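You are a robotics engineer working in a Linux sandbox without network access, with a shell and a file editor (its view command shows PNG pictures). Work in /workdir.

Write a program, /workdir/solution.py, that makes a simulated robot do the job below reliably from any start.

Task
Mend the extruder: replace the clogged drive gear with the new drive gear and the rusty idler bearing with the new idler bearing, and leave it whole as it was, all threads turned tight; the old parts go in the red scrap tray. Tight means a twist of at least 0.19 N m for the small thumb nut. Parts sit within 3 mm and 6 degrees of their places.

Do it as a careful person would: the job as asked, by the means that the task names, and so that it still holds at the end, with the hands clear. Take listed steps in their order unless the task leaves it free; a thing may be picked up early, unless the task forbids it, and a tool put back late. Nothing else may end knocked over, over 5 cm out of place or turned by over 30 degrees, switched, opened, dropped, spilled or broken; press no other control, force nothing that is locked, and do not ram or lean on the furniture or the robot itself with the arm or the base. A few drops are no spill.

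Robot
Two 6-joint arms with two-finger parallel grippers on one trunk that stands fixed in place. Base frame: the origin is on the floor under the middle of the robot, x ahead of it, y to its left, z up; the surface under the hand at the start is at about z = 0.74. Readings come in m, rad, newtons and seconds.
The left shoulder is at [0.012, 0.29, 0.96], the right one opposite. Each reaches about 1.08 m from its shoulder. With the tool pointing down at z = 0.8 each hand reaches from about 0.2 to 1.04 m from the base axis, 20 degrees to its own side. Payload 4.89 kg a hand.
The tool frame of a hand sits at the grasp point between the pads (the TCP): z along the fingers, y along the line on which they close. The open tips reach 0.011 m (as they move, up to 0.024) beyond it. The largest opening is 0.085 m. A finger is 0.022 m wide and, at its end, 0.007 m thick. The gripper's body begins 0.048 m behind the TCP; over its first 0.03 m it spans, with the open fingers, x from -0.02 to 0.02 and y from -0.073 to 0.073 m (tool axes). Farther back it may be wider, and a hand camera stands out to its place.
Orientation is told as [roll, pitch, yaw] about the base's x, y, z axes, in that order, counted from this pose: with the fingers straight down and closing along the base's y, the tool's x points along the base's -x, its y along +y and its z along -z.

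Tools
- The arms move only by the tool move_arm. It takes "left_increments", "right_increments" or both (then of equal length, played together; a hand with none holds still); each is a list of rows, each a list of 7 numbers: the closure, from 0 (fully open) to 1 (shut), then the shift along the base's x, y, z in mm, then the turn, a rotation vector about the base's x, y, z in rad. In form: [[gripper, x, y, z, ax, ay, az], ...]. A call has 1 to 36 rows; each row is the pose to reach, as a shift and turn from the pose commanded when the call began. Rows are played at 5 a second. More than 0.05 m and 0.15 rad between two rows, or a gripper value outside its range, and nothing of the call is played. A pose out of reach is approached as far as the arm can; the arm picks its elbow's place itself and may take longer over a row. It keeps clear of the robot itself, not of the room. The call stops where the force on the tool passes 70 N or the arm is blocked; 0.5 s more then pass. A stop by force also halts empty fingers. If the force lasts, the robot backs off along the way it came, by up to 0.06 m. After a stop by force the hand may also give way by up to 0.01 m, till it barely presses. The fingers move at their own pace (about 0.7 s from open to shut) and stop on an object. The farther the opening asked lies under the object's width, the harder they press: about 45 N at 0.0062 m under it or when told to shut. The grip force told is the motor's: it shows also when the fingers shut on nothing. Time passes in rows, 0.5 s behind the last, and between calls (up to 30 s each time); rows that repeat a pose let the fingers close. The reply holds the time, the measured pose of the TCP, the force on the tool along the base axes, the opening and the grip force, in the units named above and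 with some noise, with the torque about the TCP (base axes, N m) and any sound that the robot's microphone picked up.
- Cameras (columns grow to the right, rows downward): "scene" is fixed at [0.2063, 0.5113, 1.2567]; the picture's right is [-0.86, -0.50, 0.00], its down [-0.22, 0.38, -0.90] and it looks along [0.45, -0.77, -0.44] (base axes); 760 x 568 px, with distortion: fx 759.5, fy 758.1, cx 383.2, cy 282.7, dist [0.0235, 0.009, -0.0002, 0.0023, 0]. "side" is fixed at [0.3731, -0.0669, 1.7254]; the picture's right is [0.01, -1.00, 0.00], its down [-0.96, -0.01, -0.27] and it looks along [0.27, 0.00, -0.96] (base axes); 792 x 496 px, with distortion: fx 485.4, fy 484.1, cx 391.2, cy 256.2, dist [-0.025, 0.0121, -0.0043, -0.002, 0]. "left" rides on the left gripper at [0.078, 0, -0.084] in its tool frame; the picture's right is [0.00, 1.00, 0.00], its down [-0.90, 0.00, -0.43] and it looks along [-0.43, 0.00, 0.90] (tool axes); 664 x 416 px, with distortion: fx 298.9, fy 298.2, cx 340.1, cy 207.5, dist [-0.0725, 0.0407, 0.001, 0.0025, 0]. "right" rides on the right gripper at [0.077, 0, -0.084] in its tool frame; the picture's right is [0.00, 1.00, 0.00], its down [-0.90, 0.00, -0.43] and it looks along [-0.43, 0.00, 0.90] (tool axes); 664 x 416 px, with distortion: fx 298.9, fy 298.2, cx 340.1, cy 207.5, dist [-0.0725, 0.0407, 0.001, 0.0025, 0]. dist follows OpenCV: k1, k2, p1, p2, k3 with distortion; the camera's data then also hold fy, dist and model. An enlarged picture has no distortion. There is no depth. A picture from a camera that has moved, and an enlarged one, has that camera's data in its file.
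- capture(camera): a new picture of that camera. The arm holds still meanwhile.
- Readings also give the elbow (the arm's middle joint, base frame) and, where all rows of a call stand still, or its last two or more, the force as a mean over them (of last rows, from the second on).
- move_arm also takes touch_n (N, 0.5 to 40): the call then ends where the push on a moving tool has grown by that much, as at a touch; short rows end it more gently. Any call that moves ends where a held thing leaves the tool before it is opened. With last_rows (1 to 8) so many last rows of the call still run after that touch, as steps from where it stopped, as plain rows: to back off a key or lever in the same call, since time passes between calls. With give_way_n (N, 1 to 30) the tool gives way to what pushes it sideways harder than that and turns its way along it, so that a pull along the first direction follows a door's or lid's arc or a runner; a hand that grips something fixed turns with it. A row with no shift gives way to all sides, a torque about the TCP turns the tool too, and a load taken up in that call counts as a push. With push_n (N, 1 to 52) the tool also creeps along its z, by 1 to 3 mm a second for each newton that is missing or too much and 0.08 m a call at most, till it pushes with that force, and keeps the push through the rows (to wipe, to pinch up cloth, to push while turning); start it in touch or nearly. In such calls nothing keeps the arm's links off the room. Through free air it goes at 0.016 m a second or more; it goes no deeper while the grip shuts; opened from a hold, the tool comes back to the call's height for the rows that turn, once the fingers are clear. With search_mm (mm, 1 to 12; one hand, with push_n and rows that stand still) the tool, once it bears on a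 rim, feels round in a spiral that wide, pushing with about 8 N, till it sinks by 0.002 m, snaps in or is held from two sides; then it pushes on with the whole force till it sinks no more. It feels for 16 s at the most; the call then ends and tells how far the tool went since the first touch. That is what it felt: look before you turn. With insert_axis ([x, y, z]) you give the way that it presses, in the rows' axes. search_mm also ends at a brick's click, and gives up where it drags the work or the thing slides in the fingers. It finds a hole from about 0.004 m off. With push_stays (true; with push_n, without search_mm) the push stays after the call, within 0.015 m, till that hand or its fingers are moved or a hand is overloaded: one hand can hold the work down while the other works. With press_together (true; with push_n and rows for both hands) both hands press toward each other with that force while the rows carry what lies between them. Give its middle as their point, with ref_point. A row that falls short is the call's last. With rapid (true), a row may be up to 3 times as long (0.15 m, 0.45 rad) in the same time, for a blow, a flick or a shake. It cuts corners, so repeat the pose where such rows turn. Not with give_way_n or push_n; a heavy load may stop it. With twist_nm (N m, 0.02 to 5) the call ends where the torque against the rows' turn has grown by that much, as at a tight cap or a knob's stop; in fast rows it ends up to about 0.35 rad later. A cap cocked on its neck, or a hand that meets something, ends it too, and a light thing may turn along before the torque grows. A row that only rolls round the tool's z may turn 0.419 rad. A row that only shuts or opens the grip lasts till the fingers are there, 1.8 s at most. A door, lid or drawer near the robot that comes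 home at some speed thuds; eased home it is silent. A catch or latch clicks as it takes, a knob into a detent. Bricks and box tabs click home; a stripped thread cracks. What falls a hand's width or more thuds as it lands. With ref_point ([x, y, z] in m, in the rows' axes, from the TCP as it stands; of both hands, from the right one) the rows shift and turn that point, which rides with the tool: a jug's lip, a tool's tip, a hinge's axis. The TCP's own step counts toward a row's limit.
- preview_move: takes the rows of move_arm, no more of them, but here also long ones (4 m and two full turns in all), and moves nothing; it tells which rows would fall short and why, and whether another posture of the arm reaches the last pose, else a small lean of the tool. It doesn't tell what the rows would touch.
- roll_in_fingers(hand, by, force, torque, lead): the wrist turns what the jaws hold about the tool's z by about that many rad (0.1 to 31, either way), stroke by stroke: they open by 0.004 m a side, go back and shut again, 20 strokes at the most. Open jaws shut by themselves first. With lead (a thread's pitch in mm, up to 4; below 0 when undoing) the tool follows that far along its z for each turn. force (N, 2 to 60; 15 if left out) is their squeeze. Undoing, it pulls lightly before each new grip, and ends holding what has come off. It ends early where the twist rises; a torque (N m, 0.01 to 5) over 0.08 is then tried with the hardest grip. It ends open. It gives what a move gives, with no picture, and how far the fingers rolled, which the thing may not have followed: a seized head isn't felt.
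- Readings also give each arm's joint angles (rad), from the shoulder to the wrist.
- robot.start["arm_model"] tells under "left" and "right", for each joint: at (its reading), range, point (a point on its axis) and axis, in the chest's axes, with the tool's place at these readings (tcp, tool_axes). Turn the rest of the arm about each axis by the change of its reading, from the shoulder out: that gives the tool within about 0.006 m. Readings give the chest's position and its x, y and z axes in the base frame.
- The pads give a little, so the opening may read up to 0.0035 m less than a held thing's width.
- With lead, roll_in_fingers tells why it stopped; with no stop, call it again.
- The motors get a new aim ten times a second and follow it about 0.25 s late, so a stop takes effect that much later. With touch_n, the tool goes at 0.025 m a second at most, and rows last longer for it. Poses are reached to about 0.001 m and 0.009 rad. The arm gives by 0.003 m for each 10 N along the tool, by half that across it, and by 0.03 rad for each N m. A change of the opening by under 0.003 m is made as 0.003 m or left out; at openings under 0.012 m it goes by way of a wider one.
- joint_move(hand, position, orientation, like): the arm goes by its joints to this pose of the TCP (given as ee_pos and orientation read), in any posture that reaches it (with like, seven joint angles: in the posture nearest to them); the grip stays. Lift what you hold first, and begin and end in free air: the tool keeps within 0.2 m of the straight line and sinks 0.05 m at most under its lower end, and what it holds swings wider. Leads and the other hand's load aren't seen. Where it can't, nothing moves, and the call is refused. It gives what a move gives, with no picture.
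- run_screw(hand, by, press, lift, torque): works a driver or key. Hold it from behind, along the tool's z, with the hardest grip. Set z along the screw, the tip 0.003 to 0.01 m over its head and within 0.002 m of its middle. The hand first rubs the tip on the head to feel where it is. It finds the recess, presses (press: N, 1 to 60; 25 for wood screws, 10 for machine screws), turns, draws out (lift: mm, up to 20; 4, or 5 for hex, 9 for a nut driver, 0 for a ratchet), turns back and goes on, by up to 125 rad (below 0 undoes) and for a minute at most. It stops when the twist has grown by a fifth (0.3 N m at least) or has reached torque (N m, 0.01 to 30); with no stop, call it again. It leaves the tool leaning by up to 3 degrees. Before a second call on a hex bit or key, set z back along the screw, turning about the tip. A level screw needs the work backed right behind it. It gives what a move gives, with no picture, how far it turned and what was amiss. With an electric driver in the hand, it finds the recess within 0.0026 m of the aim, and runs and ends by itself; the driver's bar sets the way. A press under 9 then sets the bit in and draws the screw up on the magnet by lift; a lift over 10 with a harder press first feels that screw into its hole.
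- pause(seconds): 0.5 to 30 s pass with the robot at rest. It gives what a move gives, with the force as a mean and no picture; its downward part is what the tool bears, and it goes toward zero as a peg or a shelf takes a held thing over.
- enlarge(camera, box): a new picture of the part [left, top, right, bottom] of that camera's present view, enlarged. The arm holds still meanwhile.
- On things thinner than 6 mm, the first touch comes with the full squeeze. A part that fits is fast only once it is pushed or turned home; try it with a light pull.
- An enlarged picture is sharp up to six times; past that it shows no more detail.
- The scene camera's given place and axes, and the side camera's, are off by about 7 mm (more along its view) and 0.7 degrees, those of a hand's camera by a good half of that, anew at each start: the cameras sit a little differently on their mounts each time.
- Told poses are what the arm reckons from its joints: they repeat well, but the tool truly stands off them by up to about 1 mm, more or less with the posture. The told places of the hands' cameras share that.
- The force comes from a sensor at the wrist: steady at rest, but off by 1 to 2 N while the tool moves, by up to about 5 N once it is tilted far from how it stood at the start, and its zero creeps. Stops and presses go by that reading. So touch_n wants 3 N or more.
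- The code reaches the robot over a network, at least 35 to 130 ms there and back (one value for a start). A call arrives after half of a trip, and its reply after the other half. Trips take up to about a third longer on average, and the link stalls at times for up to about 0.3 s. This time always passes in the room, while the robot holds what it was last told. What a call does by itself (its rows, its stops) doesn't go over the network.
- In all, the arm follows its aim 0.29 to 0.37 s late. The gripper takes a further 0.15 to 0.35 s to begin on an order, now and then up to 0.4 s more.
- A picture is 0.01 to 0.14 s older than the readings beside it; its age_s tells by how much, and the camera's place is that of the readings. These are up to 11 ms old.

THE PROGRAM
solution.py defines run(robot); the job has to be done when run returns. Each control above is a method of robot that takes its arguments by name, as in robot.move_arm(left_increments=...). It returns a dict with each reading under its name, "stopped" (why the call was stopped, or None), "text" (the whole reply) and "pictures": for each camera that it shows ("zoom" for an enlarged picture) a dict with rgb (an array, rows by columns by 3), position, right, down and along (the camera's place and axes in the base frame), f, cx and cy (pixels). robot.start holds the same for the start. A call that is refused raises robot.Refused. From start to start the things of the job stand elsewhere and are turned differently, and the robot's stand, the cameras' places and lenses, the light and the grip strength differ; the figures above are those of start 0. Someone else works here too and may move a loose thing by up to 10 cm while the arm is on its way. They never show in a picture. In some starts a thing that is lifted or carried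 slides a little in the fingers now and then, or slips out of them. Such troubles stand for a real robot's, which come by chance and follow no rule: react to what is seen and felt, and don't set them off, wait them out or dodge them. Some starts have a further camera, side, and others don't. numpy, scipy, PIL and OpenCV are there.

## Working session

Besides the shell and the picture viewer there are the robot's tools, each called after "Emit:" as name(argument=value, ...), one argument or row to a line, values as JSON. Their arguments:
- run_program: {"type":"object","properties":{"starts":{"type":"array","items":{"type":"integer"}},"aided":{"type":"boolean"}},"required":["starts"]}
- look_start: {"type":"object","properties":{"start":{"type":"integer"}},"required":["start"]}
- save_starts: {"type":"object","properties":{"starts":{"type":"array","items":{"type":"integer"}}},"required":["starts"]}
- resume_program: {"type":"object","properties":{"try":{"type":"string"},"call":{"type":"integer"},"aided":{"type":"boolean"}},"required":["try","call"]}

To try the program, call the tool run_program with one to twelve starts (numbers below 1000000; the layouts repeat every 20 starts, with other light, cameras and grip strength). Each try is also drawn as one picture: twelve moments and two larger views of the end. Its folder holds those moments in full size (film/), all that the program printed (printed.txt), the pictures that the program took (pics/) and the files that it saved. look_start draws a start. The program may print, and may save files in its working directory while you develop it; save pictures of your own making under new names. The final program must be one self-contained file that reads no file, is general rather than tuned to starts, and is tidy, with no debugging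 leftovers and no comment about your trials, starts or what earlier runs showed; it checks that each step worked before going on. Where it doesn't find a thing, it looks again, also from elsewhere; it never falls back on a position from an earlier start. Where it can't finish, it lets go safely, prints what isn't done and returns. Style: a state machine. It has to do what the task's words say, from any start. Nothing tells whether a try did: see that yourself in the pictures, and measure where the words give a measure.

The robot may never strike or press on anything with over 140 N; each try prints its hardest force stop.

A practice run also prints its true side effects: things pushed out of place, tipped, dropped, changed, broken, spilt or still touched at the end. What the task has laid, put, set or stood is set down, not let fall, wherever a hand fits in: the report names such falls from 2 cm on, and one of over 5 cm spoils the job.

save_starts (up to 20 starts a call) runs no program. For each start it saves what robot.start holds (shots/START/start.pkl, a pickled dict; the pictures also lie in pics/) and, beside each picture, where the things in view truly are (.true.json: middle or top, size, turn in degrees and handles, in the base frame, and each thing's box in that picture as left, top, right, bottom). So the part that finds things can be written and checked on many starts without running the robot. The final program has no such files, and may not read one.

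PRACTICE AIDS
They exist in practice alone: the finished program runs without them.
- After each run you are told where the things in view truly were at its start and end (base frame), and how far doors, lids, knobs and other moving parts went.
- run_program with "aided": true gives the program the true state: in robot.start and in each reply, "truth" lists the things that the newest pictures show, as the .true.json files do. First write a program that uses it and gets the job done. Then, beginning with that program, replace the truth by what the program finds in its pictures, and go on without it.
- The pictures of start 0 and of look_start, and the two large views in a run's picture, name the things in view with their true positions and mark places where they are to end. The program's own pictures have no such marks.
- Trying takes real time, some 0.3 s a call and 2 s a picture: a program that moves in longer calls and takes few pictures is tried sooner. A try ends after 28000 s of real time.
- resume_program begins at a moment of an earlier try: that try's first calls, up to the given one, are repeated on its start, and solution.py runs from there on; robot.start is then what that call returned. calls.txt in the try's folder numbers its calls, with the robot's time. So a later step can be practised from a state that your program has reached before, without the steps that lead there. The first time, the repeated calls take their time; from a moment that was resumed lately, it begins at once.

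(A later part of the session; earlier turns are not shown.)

```bash
cd /workdir && cat src/p2_vision.py src/p3_arm.py
```

```text
# --------------------------------------------------------------------------
# Pictures, and fitting shapes to their edges
# --------------------------------------------------------------------------

Fit = namedtuple("Fit", "pose quality")
Match = namedtuple("Match", "view points numbers pixels normals strength scale")

# How a thing looks from afar: a patch of this size at this height, in one of
# these tints.  `light` weighs lightness; past `limit` a tint is just "another".
Look = namedtuple("Look", "half_x half_y height yaws tints light limit")
ROUND, ANY_YAW = np.zeros(1), np.radians(np.arange(0, 180, 5))
ORANGE, YELLOW, GREY = (0.55, 0.72, -0.3), (-0.05, 1.5, 0.2), (-0.17, -0.3, 0.1)
COVER_LOOK = Look(46 * MM, 16 * MM, 26 * MM, ANY_YAW, [ORANGE, YELLOW, (0.25, 1.0, 0.0)], 0.3, 0.8)
DECK_LOOK = Look(47 * MM, 24 * MM, DECK_TOP, ANY_YAW, [(-0.16, -0.32, -1.5)], 0.6, 0.7)
NUT_LOOK = Look(12 * MM, 12 * MM, 10 * MM, ROUND, [YELLOW, (-0.05, 0.9, 0.2)], 0.3, 0.8)
NEW_GEAR_LOOK = Look(9 * MM, 9 * MM, 10 * MM, ROUND, [(0.07, 0.55, -0.42), (0.0, 0.6, 0.2)], 0.5, 0.6)
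NEW_BEARING_LOOK = Look(10 * MM, 10 * MM, 10 * MM, ROUND, [(-0.38, -0.62, -0.4)], 0.5, 0.6)
OLD_GEAR_LOOK = Look(9 * MM, 9 * MM, 10 * MM, ROUND, [(-0.05, -0.05, -0.8)], 0.7, 0.6)
OLD_BEARING_LOOK = Look(11 * MM, 11 * MM, 10 * MM, ROUND, [(0.1, -0.2, -0.9), (0.5, 0.2, -0.9)], 0.7, 0.6)
SCRAP_LOOK = Look(70 * MM, 55 * MM, 14 * MM, ANY_YAW, [(1.2, -0.34, -1.1)], 0.1, 1.0)
SPARES_LOOK = Look(100 * MM, 80 * MM, 5 * MM, ANY_YAW, [GREY], 0.15, 0.3)
LEAFLET_LOOK = Look(15 * MM, 210 * MM, 0.0, np.radians(np.arange(-40, 41, 2)), [GREY], 0.15, 0.3)
SEARCH_AREA = ((0.2, 1.05), (-0.62, 0.62))


def camera_pose(picture):
    axes = np.array([picture["right"], picture["down"], picture["along"]], float).T
    return Pose(picture["position"], Rotation.from_matrix(axes).as_matrix())


class View:
    """A hand camera's picture.

    `told` is the camera's told pose and `mount` how it truly sits against that;
    `blinds` are sets of points whose hulls block the view (fingers, a held part).
    """

    def __init__(self, picture, told, mount, blinds=()):
        self.rgb = np.asarray(picture["rgb"], np.float32)
        self.smooth = cv2.GaussianBlur(self.rgb, (0, 0), 0.8)
        self.focal = np.array([picture["f"], picture.get("fy") or picture["f"]])
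        self.centre = np.array([picture["cx"], picture["cy"]])
        self.lens = picture.get("dist")
        self.told, self.mount = told, mount
        self.clear = np.zeros(self.rgb.shape[:2], np.float32)
        self.clear[4:-4, 4:-4] = 1
        self.clear = self.without(blinds).clear

    def without(self, blinds):
        """The same view with more of it blocked."""
        blocked = np.zeros(self.clear.shape, np.uint8)
        for points in blinds:
            cv2.fillConvexPoly(blocked, cv2.convexHull(self.project(points).astype(np.int32)), 1)
        view = copy(self)
        view.clear = self.clear * (1 - cv2.dilate(blocked, np.ones((5, 5), np.uint8)))
        return view

    @property
    def camera(self):
        return self.told * self.mount

    def project(self, points, camera=None):
        local = (camera or self.camera).inverse()(points)
        flat = np.clip(local[..., :2] / np.maximum(local[..., 2:], MM), -1.6, 1.6)
        if self.lens is not None:
            k1, k2, p1, p2, k3 = self.lens
            x, y = flat[..., 0], flat[..., 1]
            r2 = x * x + y * y
            gain = 1 + r2 * (k1 + r2 * (k2 + r2 * k3))
            flat = np.stack([x * gain + 2 * p1 * x * y + p2 * (r2 + 2 * x * x),
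                             y * gain + 2 * p2 * x * y + p1 * (r2 + 2 * y * y)], axis=-1)
        return flat * self.focal + self.centre

    def pixel_size(self, point):
        return self.camera.inverse()(point)[..., 2] / self.focal[0]

    def shows(self, points):
        """Which points lie in the picture and are not behind the gripper."""
        return sample(self.clear, self.project(points)) > 0.5

    def tints(self, points):
        """Redness, yellowness and lightness at these points, as logarithms."""
        red, green, blue = np.moveaxis(np.log(sample(self.smooth, self.project(points)) + 12), -1, 0)
        return np.stack([red - green, green - blue, green], axis=-1)

    def trace(self, shape, pose):
        """The shape's visible outline: its points, their numbers, pixels and picture normals."""
        points, tangents, numbers = shape.silhouette(pose.inverse()(self.camera.at))
        seen = self.shows(pose(points))
        points, tangents, numbers = points[seen], tangents[seen], numbers[seen]
        pixels = self.project(pose(points))
        along = self.project(pose(points + 0.1 * MM * tangents)) - pixels
        normals = along[:, ::-1] * [-1, 1] / np.maximum(norm(along), 1e-9)[:, None]
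        return points, numbers, pixels, normals

    def edge_field(self, blur):
        """Per pixel, the direction (as a double angle) of the edge there, fading out on weak ones."""
        image = cv2.GaussianBlur(self.rgb, (0, 0), blur)
        dx, dy = (cv2.Sobel(image, cv2.CV_32F, i, 1 - i, scale=blur / 8) for i in (1, 0))
        field = np.dstack([(dx * dx - dy * dy).sum(2), (2 * dx * dy).sum(2)])
        return field / ((dx * dx + dy * dy).sum(2, keepdims=True) + 5.0 ** 2)


def sample(image, pixels):
    """The image's values at these pixels, whatever the shape of their array."""
    flat = np.asarray(pixels, np.float32).reshape(-1, 2)
    if not len(flat):
        return np.zeros(pixels.shape[:-1] + image.shape[2:])
    grid = np.resize(flat, (-(-len(flat) // 1000), 1000, 2))
    values = cv2.remap(image, grid, None, cv2.INTER_LINEAR, borderMode=cv2.BORDER_REPLICATE)
    return values.reshape(grid.size // 2, -1)[:len(flat)].reshape(pixels.shape[:-1] + image.shape[2:])


def slide(view, shape, poses, reach, grain=0.6 * MM):
    """Of these poses, each slid up to `reach` on its level, the one that best lies on edges."""
    scale = view.pixel_size(poses[0].at + UP * shape.highs.mean())
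    blur = max(0.9, grain / scale)
    field = view.edge_field(blur)
    steps = np.arange(-reach, reach + 1e-9, blur * scale)
    shifts = np.array([(x, y, 0.0) for x, y in product(steps, steps) if np.hypot(x, y) <= reach])
    best = Fit(poses[0], -1.0)
    for pose in poses:
        points, _, pixels, normals = view.trace(shape, pose)
        if len(points) < 12:
            continue
        some = np.linspace(0, len(points) - 1, min(len(points), 160)).astype(int)
        rates = [(view.project(pose(points[some]) + MM * axis) - pixels[some]) / MM
                 for axis in np.eye(3)[:2]]
        moved = pixels[some] + shifts[:, :1, None] * rates[0] + shifts[:, 1:2, None] * rates[1]
        nx, ny = normals[some].T
        agreement = np.sum(sample(field, moved) * np.c_[nx * nx - ny * ny, 2 * nx * ny], axis=-1)
        scores = np.mean(np.maximum(agreement, 0) ** 2, axis=1)
        if scores.max() > best.quality:
            best = Fit(Pose(pose.at + shifts[scores.argmax()], pose.axes), scores.max())
    return best


def match(view, shape, pose, reach):
    """For each visible outline point, the likeliest edge across it within about `reach`."""
    points, numbers, pixels, normals = view.trace(shape, pose)
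    scale = view.pixel_size(pose.at + UP * shape.highs.mean())
    spread = max(reach / scale, 1.5)
    offsets = np.arange(-np.ceil(2 * spread) - 1, np.ceil(2 * spread) + 1.1, 0.5)
    across = pixels[:, None] + offsets[:, None] * normals[:, None]
    tangents = normals[:, None, ::-1] * [-1, 1]
    profile = sum(sample(view.smooth, across + side * tangents) for side in (-1.5, 0, 1.5)) / 3
    slope = norm(profile[:, 2:] - profile[:, :-2])
    before, middle, after = slope[:, :-2], slope[:, 1:-1], slope[:, 2:]
    merit = np.sqrt(middle) * np.exp(-0.5 * (offsets[2:-2] / spread) ** 2)
    merit *= (middle >= before) & (middle >= after)
    peak = (np.arange(len(points)), merit.argmax(axis=1))
    bend = np.minimum(before[peak] - 2 * middle[peak] + after[peak], -1e-6)
    found = offsets[2:-2][peak[1]] + np.clip(0.25 * (before[peak] - after[peak]) / bend, -0.5, 0.5)
    strength = np.clip((middle[peak] - 2.5) / 6, 0, 1) * (merit[peak] > 0)
    return Match(view, points, numbers, pixels + found[:, None] * normals, normals, strength, scale)


def misfit(found, pose, mount):
    """How far each outline point lies from its edge, in metres at the thing."""
    pixels = found.view.project(pose(found.points), found.view.told * mount)
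    return np.sum((pixels - found.pixels) * found.normals, axis=1) * found.scale


def adjust(matches, pose, mount, doubt, tolerance):
    """Robust least squares for the pose and the mount; `doubt` says how far each of their 12 numbers may stray."""
    free = np.flatnonzero(doubt)
    strength = np.concatenate([found.strength for found in matches])

    def misfits(step):
        return np.concatenate([misfit(found, pose.nudged(step[:6]), mount.nudged(step[6:]))
                               for found in matches])

    step = np.zeros(12)
    for _ in range(4):
        errors = misfits(step)
        rates = np.array([misfits(step + 1e-5 * np.eye(12)[i]) - errors for i in free]).T / 1e-5
        weights = strength / (1 + (errors / tolerance) ** 2) ** 2 / (0.5 * MM) ** 2
        prior = 1 / np.asarray(doubt)[free] ** 2
        step[free] -= np.linalg.solve(rates.T @ (weights[:, None] * rates) + np.diag(prior),
                                      rates.T @ (weights * errors) + prior * step[free])
    return pose.nudged(step[:6]), mount.nudged(step[6:])


def quality(view, shape, pose):
    """The share of the visible outline that lies on an edge."""
    found = match(view, shape, pose, 0.3 * MM)
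    if len(found.points) < max(12, 0.15 * len(shape.points)):
        return 0.0
    close = np.abs(misfit(found, pose, view.mount)) < max(0.25 * MM, 0.8 * found.scale)
    return float(np.mean(close * found.strength))


def refine(views, shape, pose, doubt, reach=1.2 * MM):
    """Settle the shape on the edges that are near it."""
    for share in (1.0, 0.6, 0.4, 0.25, 0.25):
        matches = [match(view, shape, pose, share * reach) for view in views]
        tolerance = max(share * reach, 0.7 * matches[0].scale)
        pose, _ = adjust(matches, pose, views[0].mount, np.r_[doubt, np.zeros(6)], tolerance)
    return Fit(pose, min(quality(view, shape, pose) for view in views))


def unlikeness(tints, look):
    """How far these tints (against the table's) are from the nearest of a thing's."""
    weights = np.array([1.0, 1.0, look.light])
    return np.min([norm((tints - tint) * weights) for tint in look.tints], axis=0)


def table_grid(cell, height):
    xs, ys = (np.arange(low, high, cell) for low, high in SEARCH_AREA)
    return np.stack(np.meshgrid(xs, ys, [height], indexing="ij"), axis=-1)[:, :, 0]


def patches(view, wood, look, table, count):
    """The places in the view where a patch of this look stands out most, best first."""
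    cell = np.clip(max(look.half_x, look.half_y) / 12, 2 * MM, 4 * MM)
    grid = table_grid(cell, table + look.height)
    seen = view.shows(grid).astype(np.float32)
    unlike = np.minimum(unlikeness(view.tints(grid) - wood, look), look.limit).astype(np.float32)
    border = np.clip(min(look.half_x, look.half_y), 8 * MM, 16 * MM)
    span = int((np.hypot(look.half_x, look.half_y) + 1.5 * border) / cell)
    around = np.stack(np.mgrid[-span:span + 1, -span:span + 1, 0:1], axis=-1)[:, :, 0] * cell
    outline = Prism(0, 0, look.half_x, look.half_y, min(look.half_x, look.half_y, 12 * MM), 0, 0)

    def mean(region):
        kernel = region.astype(np.float32) / region.sum()
        share, total = (cv2.filter2D(image, -1, kernel, borderType=cv2.BORDER_CONSTANT)
                        for image in (seen, unlike * seen))
        return total / np.maximum(share, 1e-3), share

    scores = []
    for yaw in look.yaws:
        distance = outline.side_distance(Pose.level([0, 0, 0], -yaw)(around))
        inside, inside_share = mean(distance <= 0)
        outside, outside_share = mean((distance > 0.2 * border) & (distance < 1.2 * border))
        scores.append((outside - inside) * np.clip(2.5 * np.minimum(inside_share, outside_share) - 1, 0, 1))
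    best, yaws = np.max(scores, axis=0), look.yaws[np.argmax(scores, axis=0)]
    found = []
    while len(found) < count and best.max() > 0.12 * look.limit:
        peak = np.unravel_index(best.argmax(), best.shape)
        found.append(Fit(Pose.level(grid[peak] - look.height * UP, yaws[peak]), best[peak] / look.limit))
        best[apart(grid, grid[peak]) < max(look.half_x, look.half_y) + border] = 0
    return found


# --------------------------------------------------------------------------
# An arm with its gripper and camera
# --------------------------------------------------------------------------

class Trouble(Exception):
    """A step did not go as planned."""


class Arm:
    """Poses are those of the hand frame: at the grasp point, z up the fingers, the camera toward -x."""

    WIDEST = 0.085
    REACH = (0.28, 0.88)
    WRIST_RANGE = 2.65
    WRIST_OFFSET = 0.133
    ROW_SHIFT, ROW_TURN, ROW_ROLL, ROWS = 0.045, 0.14, 0.41, 36

    def __init__(self, robot, readings, side):
        self.robot, self.readings, self.side = robot, readings, side
        self.sign = 1 if side == "left" else -1
        self.base = np.add(readings["chest position"], readings["arm_model"][side]["point"][0])
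        self.aim = self.pose
        self.width = min(self.opening, self.WIDEST)
        self.picture = readings["pictures"].get(side) or robot.capture(camera=side)["pictures"][side]
        self.camera = self.pose.inverse() * camera_pose(self.picture)
        self.mount = Pose([0, 0, 0])
        self.table = TABLE
        self.wood = None
        self.held = self.grip = None

    def reading(self, name):
        return np.array(self.readings[f"{self.side}_{name}"], float)

    @property
    def pose(self):
        axes = Rotation.from_euler("xyz", self.reading("orientation")).as_matrix()
        return Pose(self.reading("ee_pos"), axes)

    @property
    def opening(self):
        return float(self.reading("opening"))

    @property
    def force(self):
        """The force on the tool: the mean over the last still rows, where there is one."""
        steady = f"{self.side}_mean force" in self.readings
        return self.reading("mean force" if steady else "wrist_force")

    def reaches(self, point):
        return self.REACH[0] < apart(point, self.base) < self.REACH[1]

    def middle_yaw(self, point):
        """The yaw at which the wrist is in the middle of its range, over this point."""
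        dx, dy = point[:2] - self.base[:2]
        return np.arctan2(dy, dx) + self.sign * np.arcsin(self.WRIST_OFFSET / np.hypot(dx, dy))

    def can_turn_to(self, yaw, point):
        return abs(wrap(yaw - self.middle_yaw(point))) <= self.WRIST_RANGE

    def line(self, start, end, step=ROW_SHIFT):
        """Poses from start to end, turning the way round that the wrist allows."""
        yaws = [self.middle_yaw(pose.at) + wrap(pose.yaw - self.middle_yaw(pose.at)) for pose in (start, end)]
        leans = [turn_vector(turn(-pose.yaw * UP) @ pose.axes) for pose in (start, end)]
        angle = np.hypot(yaws[1] - yaws[0], norm(leans[1] - leans[0]))
        count = int(np.ceil(max(norm(end.at - start.at) / step, angle / self.ROW_TURN, 1e-6)))
        return [Pose(start.at + share * (end.at - start.at),
                     turn((yaws[0] + share * (yaws[1] - yaws[0])) * UP)
                     @ turn(leans[0] + share * (leans[1] - leans[0])))
                for share in np.arange(1, count + 1) / count]

    def roll(self, start, angle, rise=0.0):
        """Poses that turn the hand about its fingers and raise it as they go."""
        count = max(1, int(np.ceil(abs(angle) / self.ROW_ROLL)))
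        return [start.nudged(share * np.r_[rise * UP, angle * UP]) for share in np.arange(1, count + 1) / count]

    def increments(self, poses, widths):
        rows, before = [], np.zeros(3)
        for pose, width in zip(poses, widths):
            vector = turn_vector(pose.axes @ self.aim.axes.T)
            if norm(vector - before) > np.pi:
                vector *= 1 - 2 * np.pi / norm(vector)
            rows.append([float(x) for x in (1 - width / self.WIDEST, *(pose.at - self.aim.at) / MM, *vector)])
            before = vector
        return rows

    def play(self, poses, widths=None, **options):
        """Go through these poses.  Tells whether a touch, a twist or a push ended it early."""
        widths = np.broadcast_to(self.width if widths is None else widths, len(poses))
        for first in range(0, len(poses), self.ROWS):
            rows = slice(first, first + self.ROWS)
            reply = self.robot.move_arm(**{f"{self.side}_increments": self.increments(poses[rows], widths[rows])},
                                        **options)
            self.readings.pop(f"{self.side}_mean force", None)
            self.readings.update(reply)
            self.width = float(widths[rows][-1])
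            self.aim = self.pose if reply["stopped"] else poses[rows][-1]
            if self.held and self.opening < self.held.width - 4 * MM:
                raise Trouble(f"the {self.held.name} slipped out of the {self.side} hand")
            if reply["stopped"]:
                if not options:
                    raise Trouble(f"the {self.side} arm was stopped: {reply['stopped']}")
                return True
        return False

    def move(self, *poses, width=None, settle=True):
        """Go through free air by way of these poses."""
        rows = []
        for pose in poses:
            rows += self.line(rows[-1] if rows else self.aim, pose) + [pose]
        self.play(rows + [rows[-1]] if settle else rows[:-1], width)
        if settle:
            error = self.pose.at - self.aim.at
            if norm(error) > 8 * MM:
                self.aim = self.pose
                raise Trouble(f"the {self.side} arm fell short of its aim")
            share = 0.4 if norm(error) < 1.5 * MM else 1.0
            self.aim = self.aim.nudged(share * np.r_[error, turn_vector(self.pose.axes @ self.aim.axes.T)])

    def feel(self, pose, step=1.5 * MM, force=4.0):
        """Go slowly toward the pose; tells whether something was touched on the way."""
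        return self.play(self.line(self.aim, pose, step), touch_n=force)

    def push(self, force, rows, **options):
        """Press straight down with this force."""
        before = self.aim
        stopped = self.play([before] * rows, push_n=force, insert_axis=[0, 0, -1], **options)
        if not stopped:
            self.aim = Pose(np.r_[before.at[:2], self.pose.at[2] - force * 0.3 * MM], before.axes)

    def set_fingers(self, width):
        self.play([self.aim], width)

    def look(self, points=None, in_hand=False):
        """A picture, enlarged round these points if any; with `in_hand`, all in the hand frame."""
        if points is None:
            picture = self.robot.capture(camera=self.side)["pictures"][self.side]
        else:
            picture = self.robot.enlarge(camera=self.side, box=self.box(points, in_hand))["pictures"]["zoom"]
        blinds = [prism.shell(8 * MM) for prism in finger_solids(self.opening)]
        if in_hand:
            return View(picture, self.camera, self.mount, blinds)
        if self.held:
            blinds += [self.grip(prism.shell(8 * MM)) for prism in self.held.shape.solids]
        told = camera_pose(picture)
        return View(picture, told, self.mount, [(told * self.camera.inverse())(points) for points in blinds])

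    def box(self, points, in_hand):
        """The part of the camera's picture that shows these points."""
        view = View(self.picture, self.camera if in_hand else self.pose * self.camera, self.mount)
        size = np.array(view.rgb.shape[1::-1])
        pixels = np.clip(view.project(points), 0, size)
        low, high = pixels.min(axis=0), pixels.max(axis=0)
        span = size * np.clip(np.max((high - low + 6) / size), 1 / 6, 1)
        corner = np.clip((low + high - span) / 2, 0, size - span)
        return [int(x) for x in (*corner, *(corner + span))]
```

```bash
cd /workdir && sed -n 1,420p src/p4_job.py
```

```text
# --------------------------------------------------------------------------
# The things on the table
# --------------------------------------------------------------------------

class Thing:
    def __init__(self, name, shape, look):
        self.name, self.shape, self.look = name, shape, look
        self.pose = None
        self.hull = np.vstack([prism.shell(8 * MM) for prism in shape.solids])


class Part(Thing):
    """A thing that has a seat on the extruder: on a peg whose top is at the height `entry`."""

    def __init__(self, name, shape, look, seat, entry, mounted):
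        super().__init__(name, shape, look)
        self.seat = Pose(seat)
        self.entry, self.mounted = entry, mounted
        self.width = 2 * shape.solids[0].half_y
        self.height = shape.solids[0].high


def raised(pose, rise):
    return Pose(pose.at + rise * UP, pose.axes)


def at_height(point, z):
    return np.r_[point[:2], z]


def padded(points, margin):
    return np.vstack([points + margin * heading(angle) for angle in np.arange(4) * np.pi / 2])


# --------------------------------------------------------------------------
# The job
# --------------------------------------------------------------------------

class Job:
    TRAVEL, OVER_LEAFLET, SURVEY = 0.155, 0.33, 0.42
    GOOD_FIT = 0.55
    PITCH = 1 * MM
    TIGHT, TIGHT_ENOUGH = 0.30, 0.225
    ATTEMPTS = 6

    def __init__(self, robot):
        self.robot = robot
        readings = dict(robot.start)
        self.left, self.right = (Arm(robot, readings, side) for side in ("left", "right"))
        self.leaflet = Thing("leaflet", LEAFLET, LEAFLET_LOOK)
        self.body = Thing("extruder", Shape(BODY_EDGES, BODY_SOLIDS), DECK_LOOK)
        self.scrap = Thing("scrap tray", SCRAP_TRAY, SCRAP_LOOK)
        self.spares = Thing("spares tray", SPARES_TRAY, SPARES_LOOK)
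        self.nuts = [Part(f"{which} thumb nut", NUT, NUT_LOOK, [end * STUD_X * MM, 0, COVER_TOP], STUD_TOP, True)
                     for which, end in (("first", -1), ("second", 1))]
        self.cover = Part("cover", COVER, COVER_LOOK, [0, 0, DECK_TOP], STUD_TOP, True)
        gear_seat, bearing_seat = [-PEG_X * MM, 0, DECK_TOP], [PEG_X * MM, 0, DECK_TOP + 2 * MM]
        self.old_gear = Part("clogged gear", GEAR, OLD_GEAR_LOOK, gear_seat, PEG_TOP, True)
        self.old_bearing = Part("rusty bearing", BEARING, OLD_BEARING_LOOK, bearing_seat, PEG_TOP, True)
        self.new_gear = Part("new gear", GEAR, NEW_GEAR_LOOK, gear_seat, PEG_TOP, False)
        self.new_bearing = Part("new bearing", BEARING, NEW_BEARING_LOOK, bearing_seat, PEG_TOP, False)
        self.parts = [self.cover, *self.nuts, self.old_gear, self.old_bearing, self.new_gear, self.new_bearing]
        self.things = [self.leaflet, self.body, self.scrap, self.spares, *self.parts]
        self.ends_known = False

    # ---- the state machine -----------------------------------------------

    def run(self):
        """Each state leads to the next; trouble leads through recovery back to the same state."""
        first, second = self.nuts
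        states = [
            ("find everything", self.survey),
            ("calibrate the left camera", lambda: self.calibrate(self.left)),
            ("calibrate the right camera", lambda: self.calibrate(self.right)),
            ("take the first thumb nut off", lambda: self.take_nut_off(first)),
            ("take the second thumb nut off", lambda: self.take_nut_off(second)),
            ("take the cover off", self.take_cover_off),
            ("tell the gear's end from the bearing's", self.tell_ends),
            ("scrap the clogged gear", lambda: self.scrap_part(self.old_gear)),
            ("scrap the rusty bearing", lambda: self.scrap_part(self.old_bearing)),
            ("fit the new gear", lambda: self.fit_part(self.new_gear)),
            ("fit the new bearing", lambda: self.fit_part(self.new_bearing)),
            ("put the cover on", self.put_cover_on),
            ("tighten the first thumb nut", lambda: self.put_nut_on(first)),
            ("tighten the second thumb nut", lambda: self.put_nut_on(second)),
            ("inspect the work", self.inspect),
        ]
        state, attempts, troubled = 0, 0, False
        while state < len(states) and attempts < self.ATTEMPTS:
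            name, action = states[state]
            try:
                if troubled:
                    self.recover()
                action()
                print(f"done: {name}")
                state, attempts, troubled = state + 1, 0, False
            except (Trouble, self.robot.Refused) as trouble:
                print(f"trouble at '{name}': {trouble}")
                attempts, troubled = attempts + 1, True
        self.leave()
        for name, _ in states[state:]:
            print(f"NOT DONE: {name}")

    def recover(self):
        for arm in (self.right, self.left):
            arm.aim = arm.pose
            if arm.held and arm.opening < arm.held.width - 4 * MM:
                arm.held.pose, arm.held = None, None
            if arm.pose.at[2] < arm.table + self.TRAVEL - 5 * MM:
                if not arm.held:
                    arm.set_fingers(min(arm.opening + 8 * MM, arm.WIDEST))
                arm.move(Pose(at_height(arm.aim.at, arm.table + self.TRAVEL), arm.aim.axes))

    def leave(self):
        for arm in (self.right, self.left):
            try:
                if arm.held:
                    self.park_part(arm)
                self.rest(arm)
            except (Trouble, self.robot.Refused) as trouble:
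                print(f"could not clear the {arm.side} hand: {trouble}")

    # ---- getting about -----------------------------------------------------

    def other(self, arm):
        return self.left if arm is self.right else self.right

    def placed(self, thing):
        """Where a thing is, as far as known."""
        if thing in self.parts and thing.mounted:
            return self.body.pose and self.body.pose * thing.seat
        return thing.pose

    def room(self, points, things):
        """The least distance from these points to any of the things."""
        return min([1.0] + [thing.shape.distance(self.placed(thing).inverse()(points)).min()
                            for thing in things if self.placed(thing)])

    def travel(self, arm, pose, width=None, settle=True):
        """Up, across and down to a pose in free air, over the leaflet if it is in the way."""
        points = hand_points(arm.WIDEST)[::3]
        for height in (self.TRAVEL, self.OVER_LEAFLET):
            ends = [raised(end, max(0.0, arm.table + height - end.at[2])) for end in (arm.aim, pose)]
            if all(self.room(step(points), [self.leaflet]) > 10 * MM for step in arm.line(*ends)):
                break
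        way = [end for end, low in zip(ends, (arm.aim, pose)) if end.at[2] > low.at[2] + 3 * MM]
        arm.move(*way, pose, width=width, settle=settle)

    def rest(self, arm):
        pose = Pose.level([0.48, 0.46 * arm.sign, TABLE + self.OVER_LEAFLET], 0.0)
        if norm(arm.aim.at - pose.at) > 0.02:
            self.travel(arm, pose, settle=False)

    def hover(self, arm, point, yaw, width=None):
        self.rest(self.other(arm))
        self.travel(arm, Pose.level(at_height(point, arm.table + self.TRAVEL), yaw), width)

    def arm_for(self, *points):
        """The arm that reaches all these points, the one nearer to the first if both do."""
        arms = [arm for arm in (self.right, self.left) if all(arm.reaches(point) for point in points)]
        return min(arms, key=lambda arm: apart(arm.base, points[0]), default=None)

    def axis_yaw(self, arm):
        """A yaw with the fingers closing across the extruder, the camera on the robot's side if it can be."""
        yaws = [wrap(self.body.pose.yaw), wrap(self.body.pose.yaw + np.pi)]
        return min(yaws, key=lambda yaw: abs(yaw) + 9 * (not arm.can_turn_to(yaw, self.body.pose.at)))

    # ---- finding and measuring ---------------------------------------------

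    def ground(self, arm, point):
        """The height of what lies under a point: the table, or a tray's floor."""
        for thing in (self.scrap, self.spares):
            if thing.pose and thing.shape.edges[0].side_distance(thing.pose.inverse()(point)) < 0:
                return arm.table + TRAY_FLOOR
        return arm.table

    def body_shape(self, with_parts=False):
        """The extruder as it now is; the parts on it hide some of it, and may lend their edges."""
        edges = BODY_EDGES + (PEG_EDGES if self.ends_known and not self.cover.mounted else [])
        solids = list(BODY_SOLIDS)
        for part in self.parts:
            if part.mounted:
                solids += [prism.moved(part.seat.at) for prism in part.shape.solids]
                if with_parts and part is self.cover:
                    edges += [prism.moved(part.seat.at) for prism in part.shape.edges[:3]]
                if with_parts and part in self.nuts:
                    edges.append(part.shape.edges[1].moved(part.seat.at))
        return Shape(edges, solids)

    def locate(self, arm, thing, guess, reach, swing=0.0, view=None, shape=None, rise=2 * MM):
        """Fit a thing that stands within `reach` and `swing` of the guess."""
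        shape = shape or thing.shape
        view = view or arm.look(guess(padded(thing.hull, reach)))
        if shape is NUT:
            yaws = np.arange(6) * LOBE / 6
        else:
            steps = int(np.ceil(swing * shape.edges[0].half_y / (1.5 * MM)))
            yaws = np.linspace(-swing, swing, 2 * steps + 1)
        size = min(shape.edges[0].half_y, 0.04)
        rough = slide(view, shape, [guess.nudged(np.r_[0, 0, 0, yaw * UP]) for yaw in yaws], reach,
                      grain=0.3 * MM + 0.02 * size)
        doubt = [0.01, 0.01, rise, 0, 0, 0 if shape in (GEAR, BEARING) else 0.1]
        return refine([view], shape, rough.pose, doubt, reach=0.6 * MM + 0.035 * size)

    def survey_poses(self):
        for arm, x, y, pitch in [(self.right, 0.57, -0.04, -0.05), (self.right, 0.60, -0.04, 0.3),
                                 (self.left, 0.58, 0.26, 0.05), (self.right, 0.58, -0.3, 0.05),
                                 (self.left, 0.70, 0.12, 0.2), (self.right, 0.70, -0.15, 0.2),
                                 (self.left, 0.45, 0.25, 0.3), (self.right, 0.45, -0.25, 0.3)]:
            yield arm, Pose.level([x, y, TABLE + self.SURVEY], 0.0, pitch)

    def find(self, *things):
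        """Look over the table from one place after another till these things are found."""
        for thing in things:
            thing.pose = None
        for arm, pose in self.survey_poses():
            self.rest(self.other(arm))
            self.travel(arm, pose, width=None if arm.held else arm.WIDEST)
            view = arm.look()
            if arm.wood is None:
                arm.wood = self.wood_tint(view)
            for thing in things:
                thing.pose = thing.pose or self.spot(arm, view, thing)
            if all(thing.pose for thing in things):
                return
        raise Trouble("cannot find the " + ", the ".join(thing.name for thing in things if not thing.pose))

    @staticmethod
    def wood_tint(view):
        grid = table_grid(0.01, TABLE)
        return np.median(view.tints(grid[view.shows(grid) & (apart(grid, [0.5, 0.0]) < 0.4)]), axis=0)

    def spot(self, arm, view, thing):
        """The thing's pose if this view shows it."""
        look, shape = thing.look, thing.shape
        if thing is self.body:
            shape = self.body_shape(with_parts=all(nut.mounted for nut in self.nuts))
            look = COVER_LOOK._replace(height=COVER_TOP) if self.cover.mounted else look
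        known = [other for other in [self.leaflet, self.body, *self.parts] if other is not thing]
        if thing is self.body:
            known = [other for other in known if other is self.leaflet or not other.mounted]
        others = view.without([self.placed(other)(other.hull) for other in known if self.placed(other)])
        for guess, _ in patches(others, arm.wood, look, arm.table, 3):
            if thing is self.leaflet:
                guess = Pose.level(guess([-look.half_x, 0, 0]), guess.yaw, -LEAFLET_SLOPE)
                fit = self.locate(arm, thing, guess, 0.04, 0.03, view)
            elif thing in (self.scrap, self.spares):
                fit = self.locate(arm, thing, guess, 0.012, 0.06, view)
            else:
                guess = Pose(at_height(guess.at, self.ground(arm, guess.at)), guess.axes)
                fit = self.locate(arm, thing, guess, 0.012, 0.12 * (len(look.yaws) > 1), shape=shape, rise=8 * MM)
            if fit.quality > self.GOOD_FIT:
                return fit.pose
        return None

    def measure_body(self, arm):
        """Bring the extruder's pose up to date from where the hand is."""
        guess = Pose.level(at_height(self.body.pose.at, arm.table), self.body.pose.yaw)
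        fit = self.locate(arm, self.body, guess, 6 * MM, 0.05, shape=self.body_shape(), rise=0.3 * MM)
        if fit.quality < self.GOOD_FIT:
            yaw = self.body.pose.yaw
            self.find(self.body)
            self.body.pose = Pose.level(self.body.pose.at, yaw + wrap(self.body.pose.yaw - yaw, np.pi))
            raise Trouble("the extruder was not where it had been")
        self.body.pose = fit.pose

    def measure_grip(self, arm):
        """Bring up to date how the held part sits in the fingers."""
        part = arm.held
        view = arm.look(arm.grip(padded(part.hull, 4 * MM)), in_hand=True)
        doubt = [0.01, 0.01, 0.01, 0.01, 0.2, 0 if part.shape in (GEAR, BEARING) else 0.1]
        fit = refine([view], part.shape, slide(view, part.shape, [arm.grip], 2 * MM, 0.4 * MM).pose, doubt, 0.8 * MM)
        if fit.quality < 0.7:
            middle = arm.grip * Pose(part.height / 2 * UP)
            guesses = [middle.nudged(np.array([0, 0, rise, 0, pitch, 0])) * Pose(-part.height / 2 * UP)
                       for rise in np.arange(-9, 7, 3) * MM for pitch in np.arange(-4, 5) * 0.13]
            fit = max(fit, refine([view], part.shape, slide(view, part.shape, guesses, 10 * MM).pose, doubt, 1.2 * MM),
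                      key=lambda one: one.quality)
        if fit.quality < 0.45:
            raise Trouble(f"cannot make out the {part.name} in the fingers")
        arm.grip = fit.pose

    # ---- handling parts ----------------------------------------------------

    @staticmethod
    def gripping(part, foot, yaw, lift=2.5 * MM, offset=0.0):
        """The hand's pose for a grip with the tips `lift` above the part's foot."""
        return Pose.level(foot + offset * heading(yaw) + (lift + finger_length(part.width)) * UP, yaw)

    @staticmethod
    def grip_lift(part):
        return {COVER: 16.5 * MM, GEAR: 5.5 * MM}.get(part.shape, 2 * MM)

    def close_on(self, arm, part, pose):
        """Come down round the part and grip it."""
        if arm.feel(pose, step=3 * MM):
            raise Trouble(f"the fingers met something on their way down to the {part.name}")
        arm.set_fingers(0.0)
        if abs(arm.opening - part.width) > 2.5 * MM:
            raise Trouble(f"the fingers did not close on the {part.name}")

    def take(self, arm, part):
        """From now on the gripped part goes with the hand."""
        arm.grip = arm.pose.inverse() * self.placed(part)
        arm.grip.at[1] = 0.0
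        arm.held, part.mounted, part.pose = part, False, None

    def let_go(self, arm, spare=8 * MM):
        part, arm.held = arm.held, None
        standing = arm.pose * arm.grip
        part.pose = Pose.level(standing.at, standing.yaw)
        arm.set_fingers(part.width + spare)

    def best_yaw(self, arm, part, pose):
        """The yaw at which the hand has most room round a part that stands so."""
        if part is self.cover:
            yaws = [wrap(pose.yaw), wrap(pose.yaw + np.pi)]
        else:
            yaws = np.radians(np.arange(-150, 151, 15))
        points = hand_points(part.width + 12 * MM)
        others = [thing for thing in self.things if thing is not part]

        def merit(yaw):
            hand = self.gripping(part, pose.at, yaw, self.grip_lift(part))
            return min(self.room(hand(points), others), 14 * MM) - 1.5 * MM * abs(yaw)

        return max((yaw for yaw in yaws if arm.can_turn_to(yaw, pose.at)), key=merit)

    def pick(self, arm, part):
        """Pick up a loose part, looking from above and again from close by."""
        yaw = self.best_yaw(arm, part, part.pose)
        self.hover(arm, part.pose.at, yaw, part.width + 20 * MM)
        for reach, clearance in ((14 * MM, 15 * MM), (4 * MM, None)):
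            guess = Pose(at_height(part.pose.at, self.ground(arm, part.pose.at)), part.pose.axes)
            fit = self.locate(arm, part, guess, reach, 0.15 * (part is self.cover))
            if fit.quality < self.GOOD_FIT:
                part.pose = None
                raise Trouble(f"the {part.name} was not where it had been")
            part.pose = fit.pose
            if part is self.cover:
                yaw += wrap(part.pose.yaw - yaw, np.pi)
            if clearance:
                arm.move(self.gripping(part, part.pose.at, yaw, part.height + clearance), width=part.width + 12 * MM)
        self.close_on(arm, part, self.gripping(part, part.pose.at, yaw, self.grip_lift(part)))
        self.take(arm, part)

    def fetch(self, part, goal):
        """Get the part into a hand that reaches the goal, and tell which."""
        for arm in (self.right, self.left):
            if arm.held is part:
                if arm.reaches(goal):
                    return arm
                self.park_part(arm)
        if not part.pose:
            self.find(part)
        arm = self.arm_for(part.pose.at, goal) or self.arm_for(part.pose.at)
        if not arm:
            raise Trouble(f"the {part.name} is out of reach")
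        self.pick(arm, part)
        return self.fetch(part, goal)

    def holding(self, arm, foot, yaw):
        """The hand's pose, at about this yaw, that holds its part upright with the foot there."""
        return Pose.level(foot, yaw + arm.grip.yaw) * arm.grip.inverse()

    def set_down(self, arm, point, yaw):
        part = arm.held
        foot = at_height(point, self.ground(arm, point))
        self.hover(arm, point, yaw)
        self.measure_grip(arm)
        arm.move(self.holding(arm, foot + 16 * MM * UP, yaw), settle=False)
        touched = arm.feel(self.holding(arm, foot - 5 * MM * UP, yaw), step=2 * MM)
        if not touched or abs(arm.pose(arm.grip.at)[2] - foot[2]) > 5 * MM:
            raise Trouble(f"the {part.name} did not come to rest where it should")
        self.let_go(arm)
        arm.move(raised(arm.aim, 30 * MM), settle=False)

    def park_part(self, arm):
        """Set the held part down on a free piece of table that both hands reach."""
        part = arm.held
        spots = table_grid(0.015, arm.table + 6 * MM).reshape(-1, 3)
        spots = spots[[point[0] > 0.33 and self.left.reaches(point) and self.right.reaches(point) for point in spots]]
        room = np.min([thing.shape.distance(self.placed(thing).inverse()(spots))
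                       for thing in self.things if self.placed(thing)], axis=0) - part.shape.solids[0].half_x
        liked = self.body.pose.at + [-0.15, -0.08, 0]
        spot = spots[np.argmax(10 * np.minimum(room, 0.065) - apart(spots, liked))]
        yaw = arm.aim.yaw if part is self.cover else self.best_yaw(arm, part, Pose(at_height(spot, arm.table)))
        self.set_down(arm, spot, yaw)

    def draw_off(self, arm, part, most):
        """Draw the gripped part up off its peg; False if it holds out against a pull of `most`."""
        arm.play([arm.aim] * 3)
        unloaded, start = arm.force[2], arm.aim
        height = arm.pose.at[2]
        step = 1.2 * MM
        while arm.pose.at[2] < height + 3 * MM:
            arm.play([raised(arm.aim, step)] * 3)
            if unloaded - arm.force[2] > most:
                arm.move(start, settle=False)
                return False
            step = 2 * MM
        self.take_from(arm, part, height)
        clear = raised(start, part.entry - part.seat.at[2] + 4 * MM + most * 0.3 * MM)
        arm.play(arm.line(arm.aim, clear, 2.5 * MM))
        return True

    def take_from(self, arm, part, height):
        rise = arm.pose.at[2] - height
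        self.take(arm, part)
        arm.grip.at[2] += rise

    def put_on(self, arm, part, yaw, depth):
        """Lead the held part onto its peg till its foot is at the height `depth`, or it bears."""
        self.measure_grip(arm)
        self.measure_body(arm)
        if part is self.cover:
            yaw = (self.body.pose * part.seat).yaw - arm.grip.yaw

        def over(height):
            return self.holding(arm, self.body.pose(at_height(part.seat.at, height)), yaw)
```

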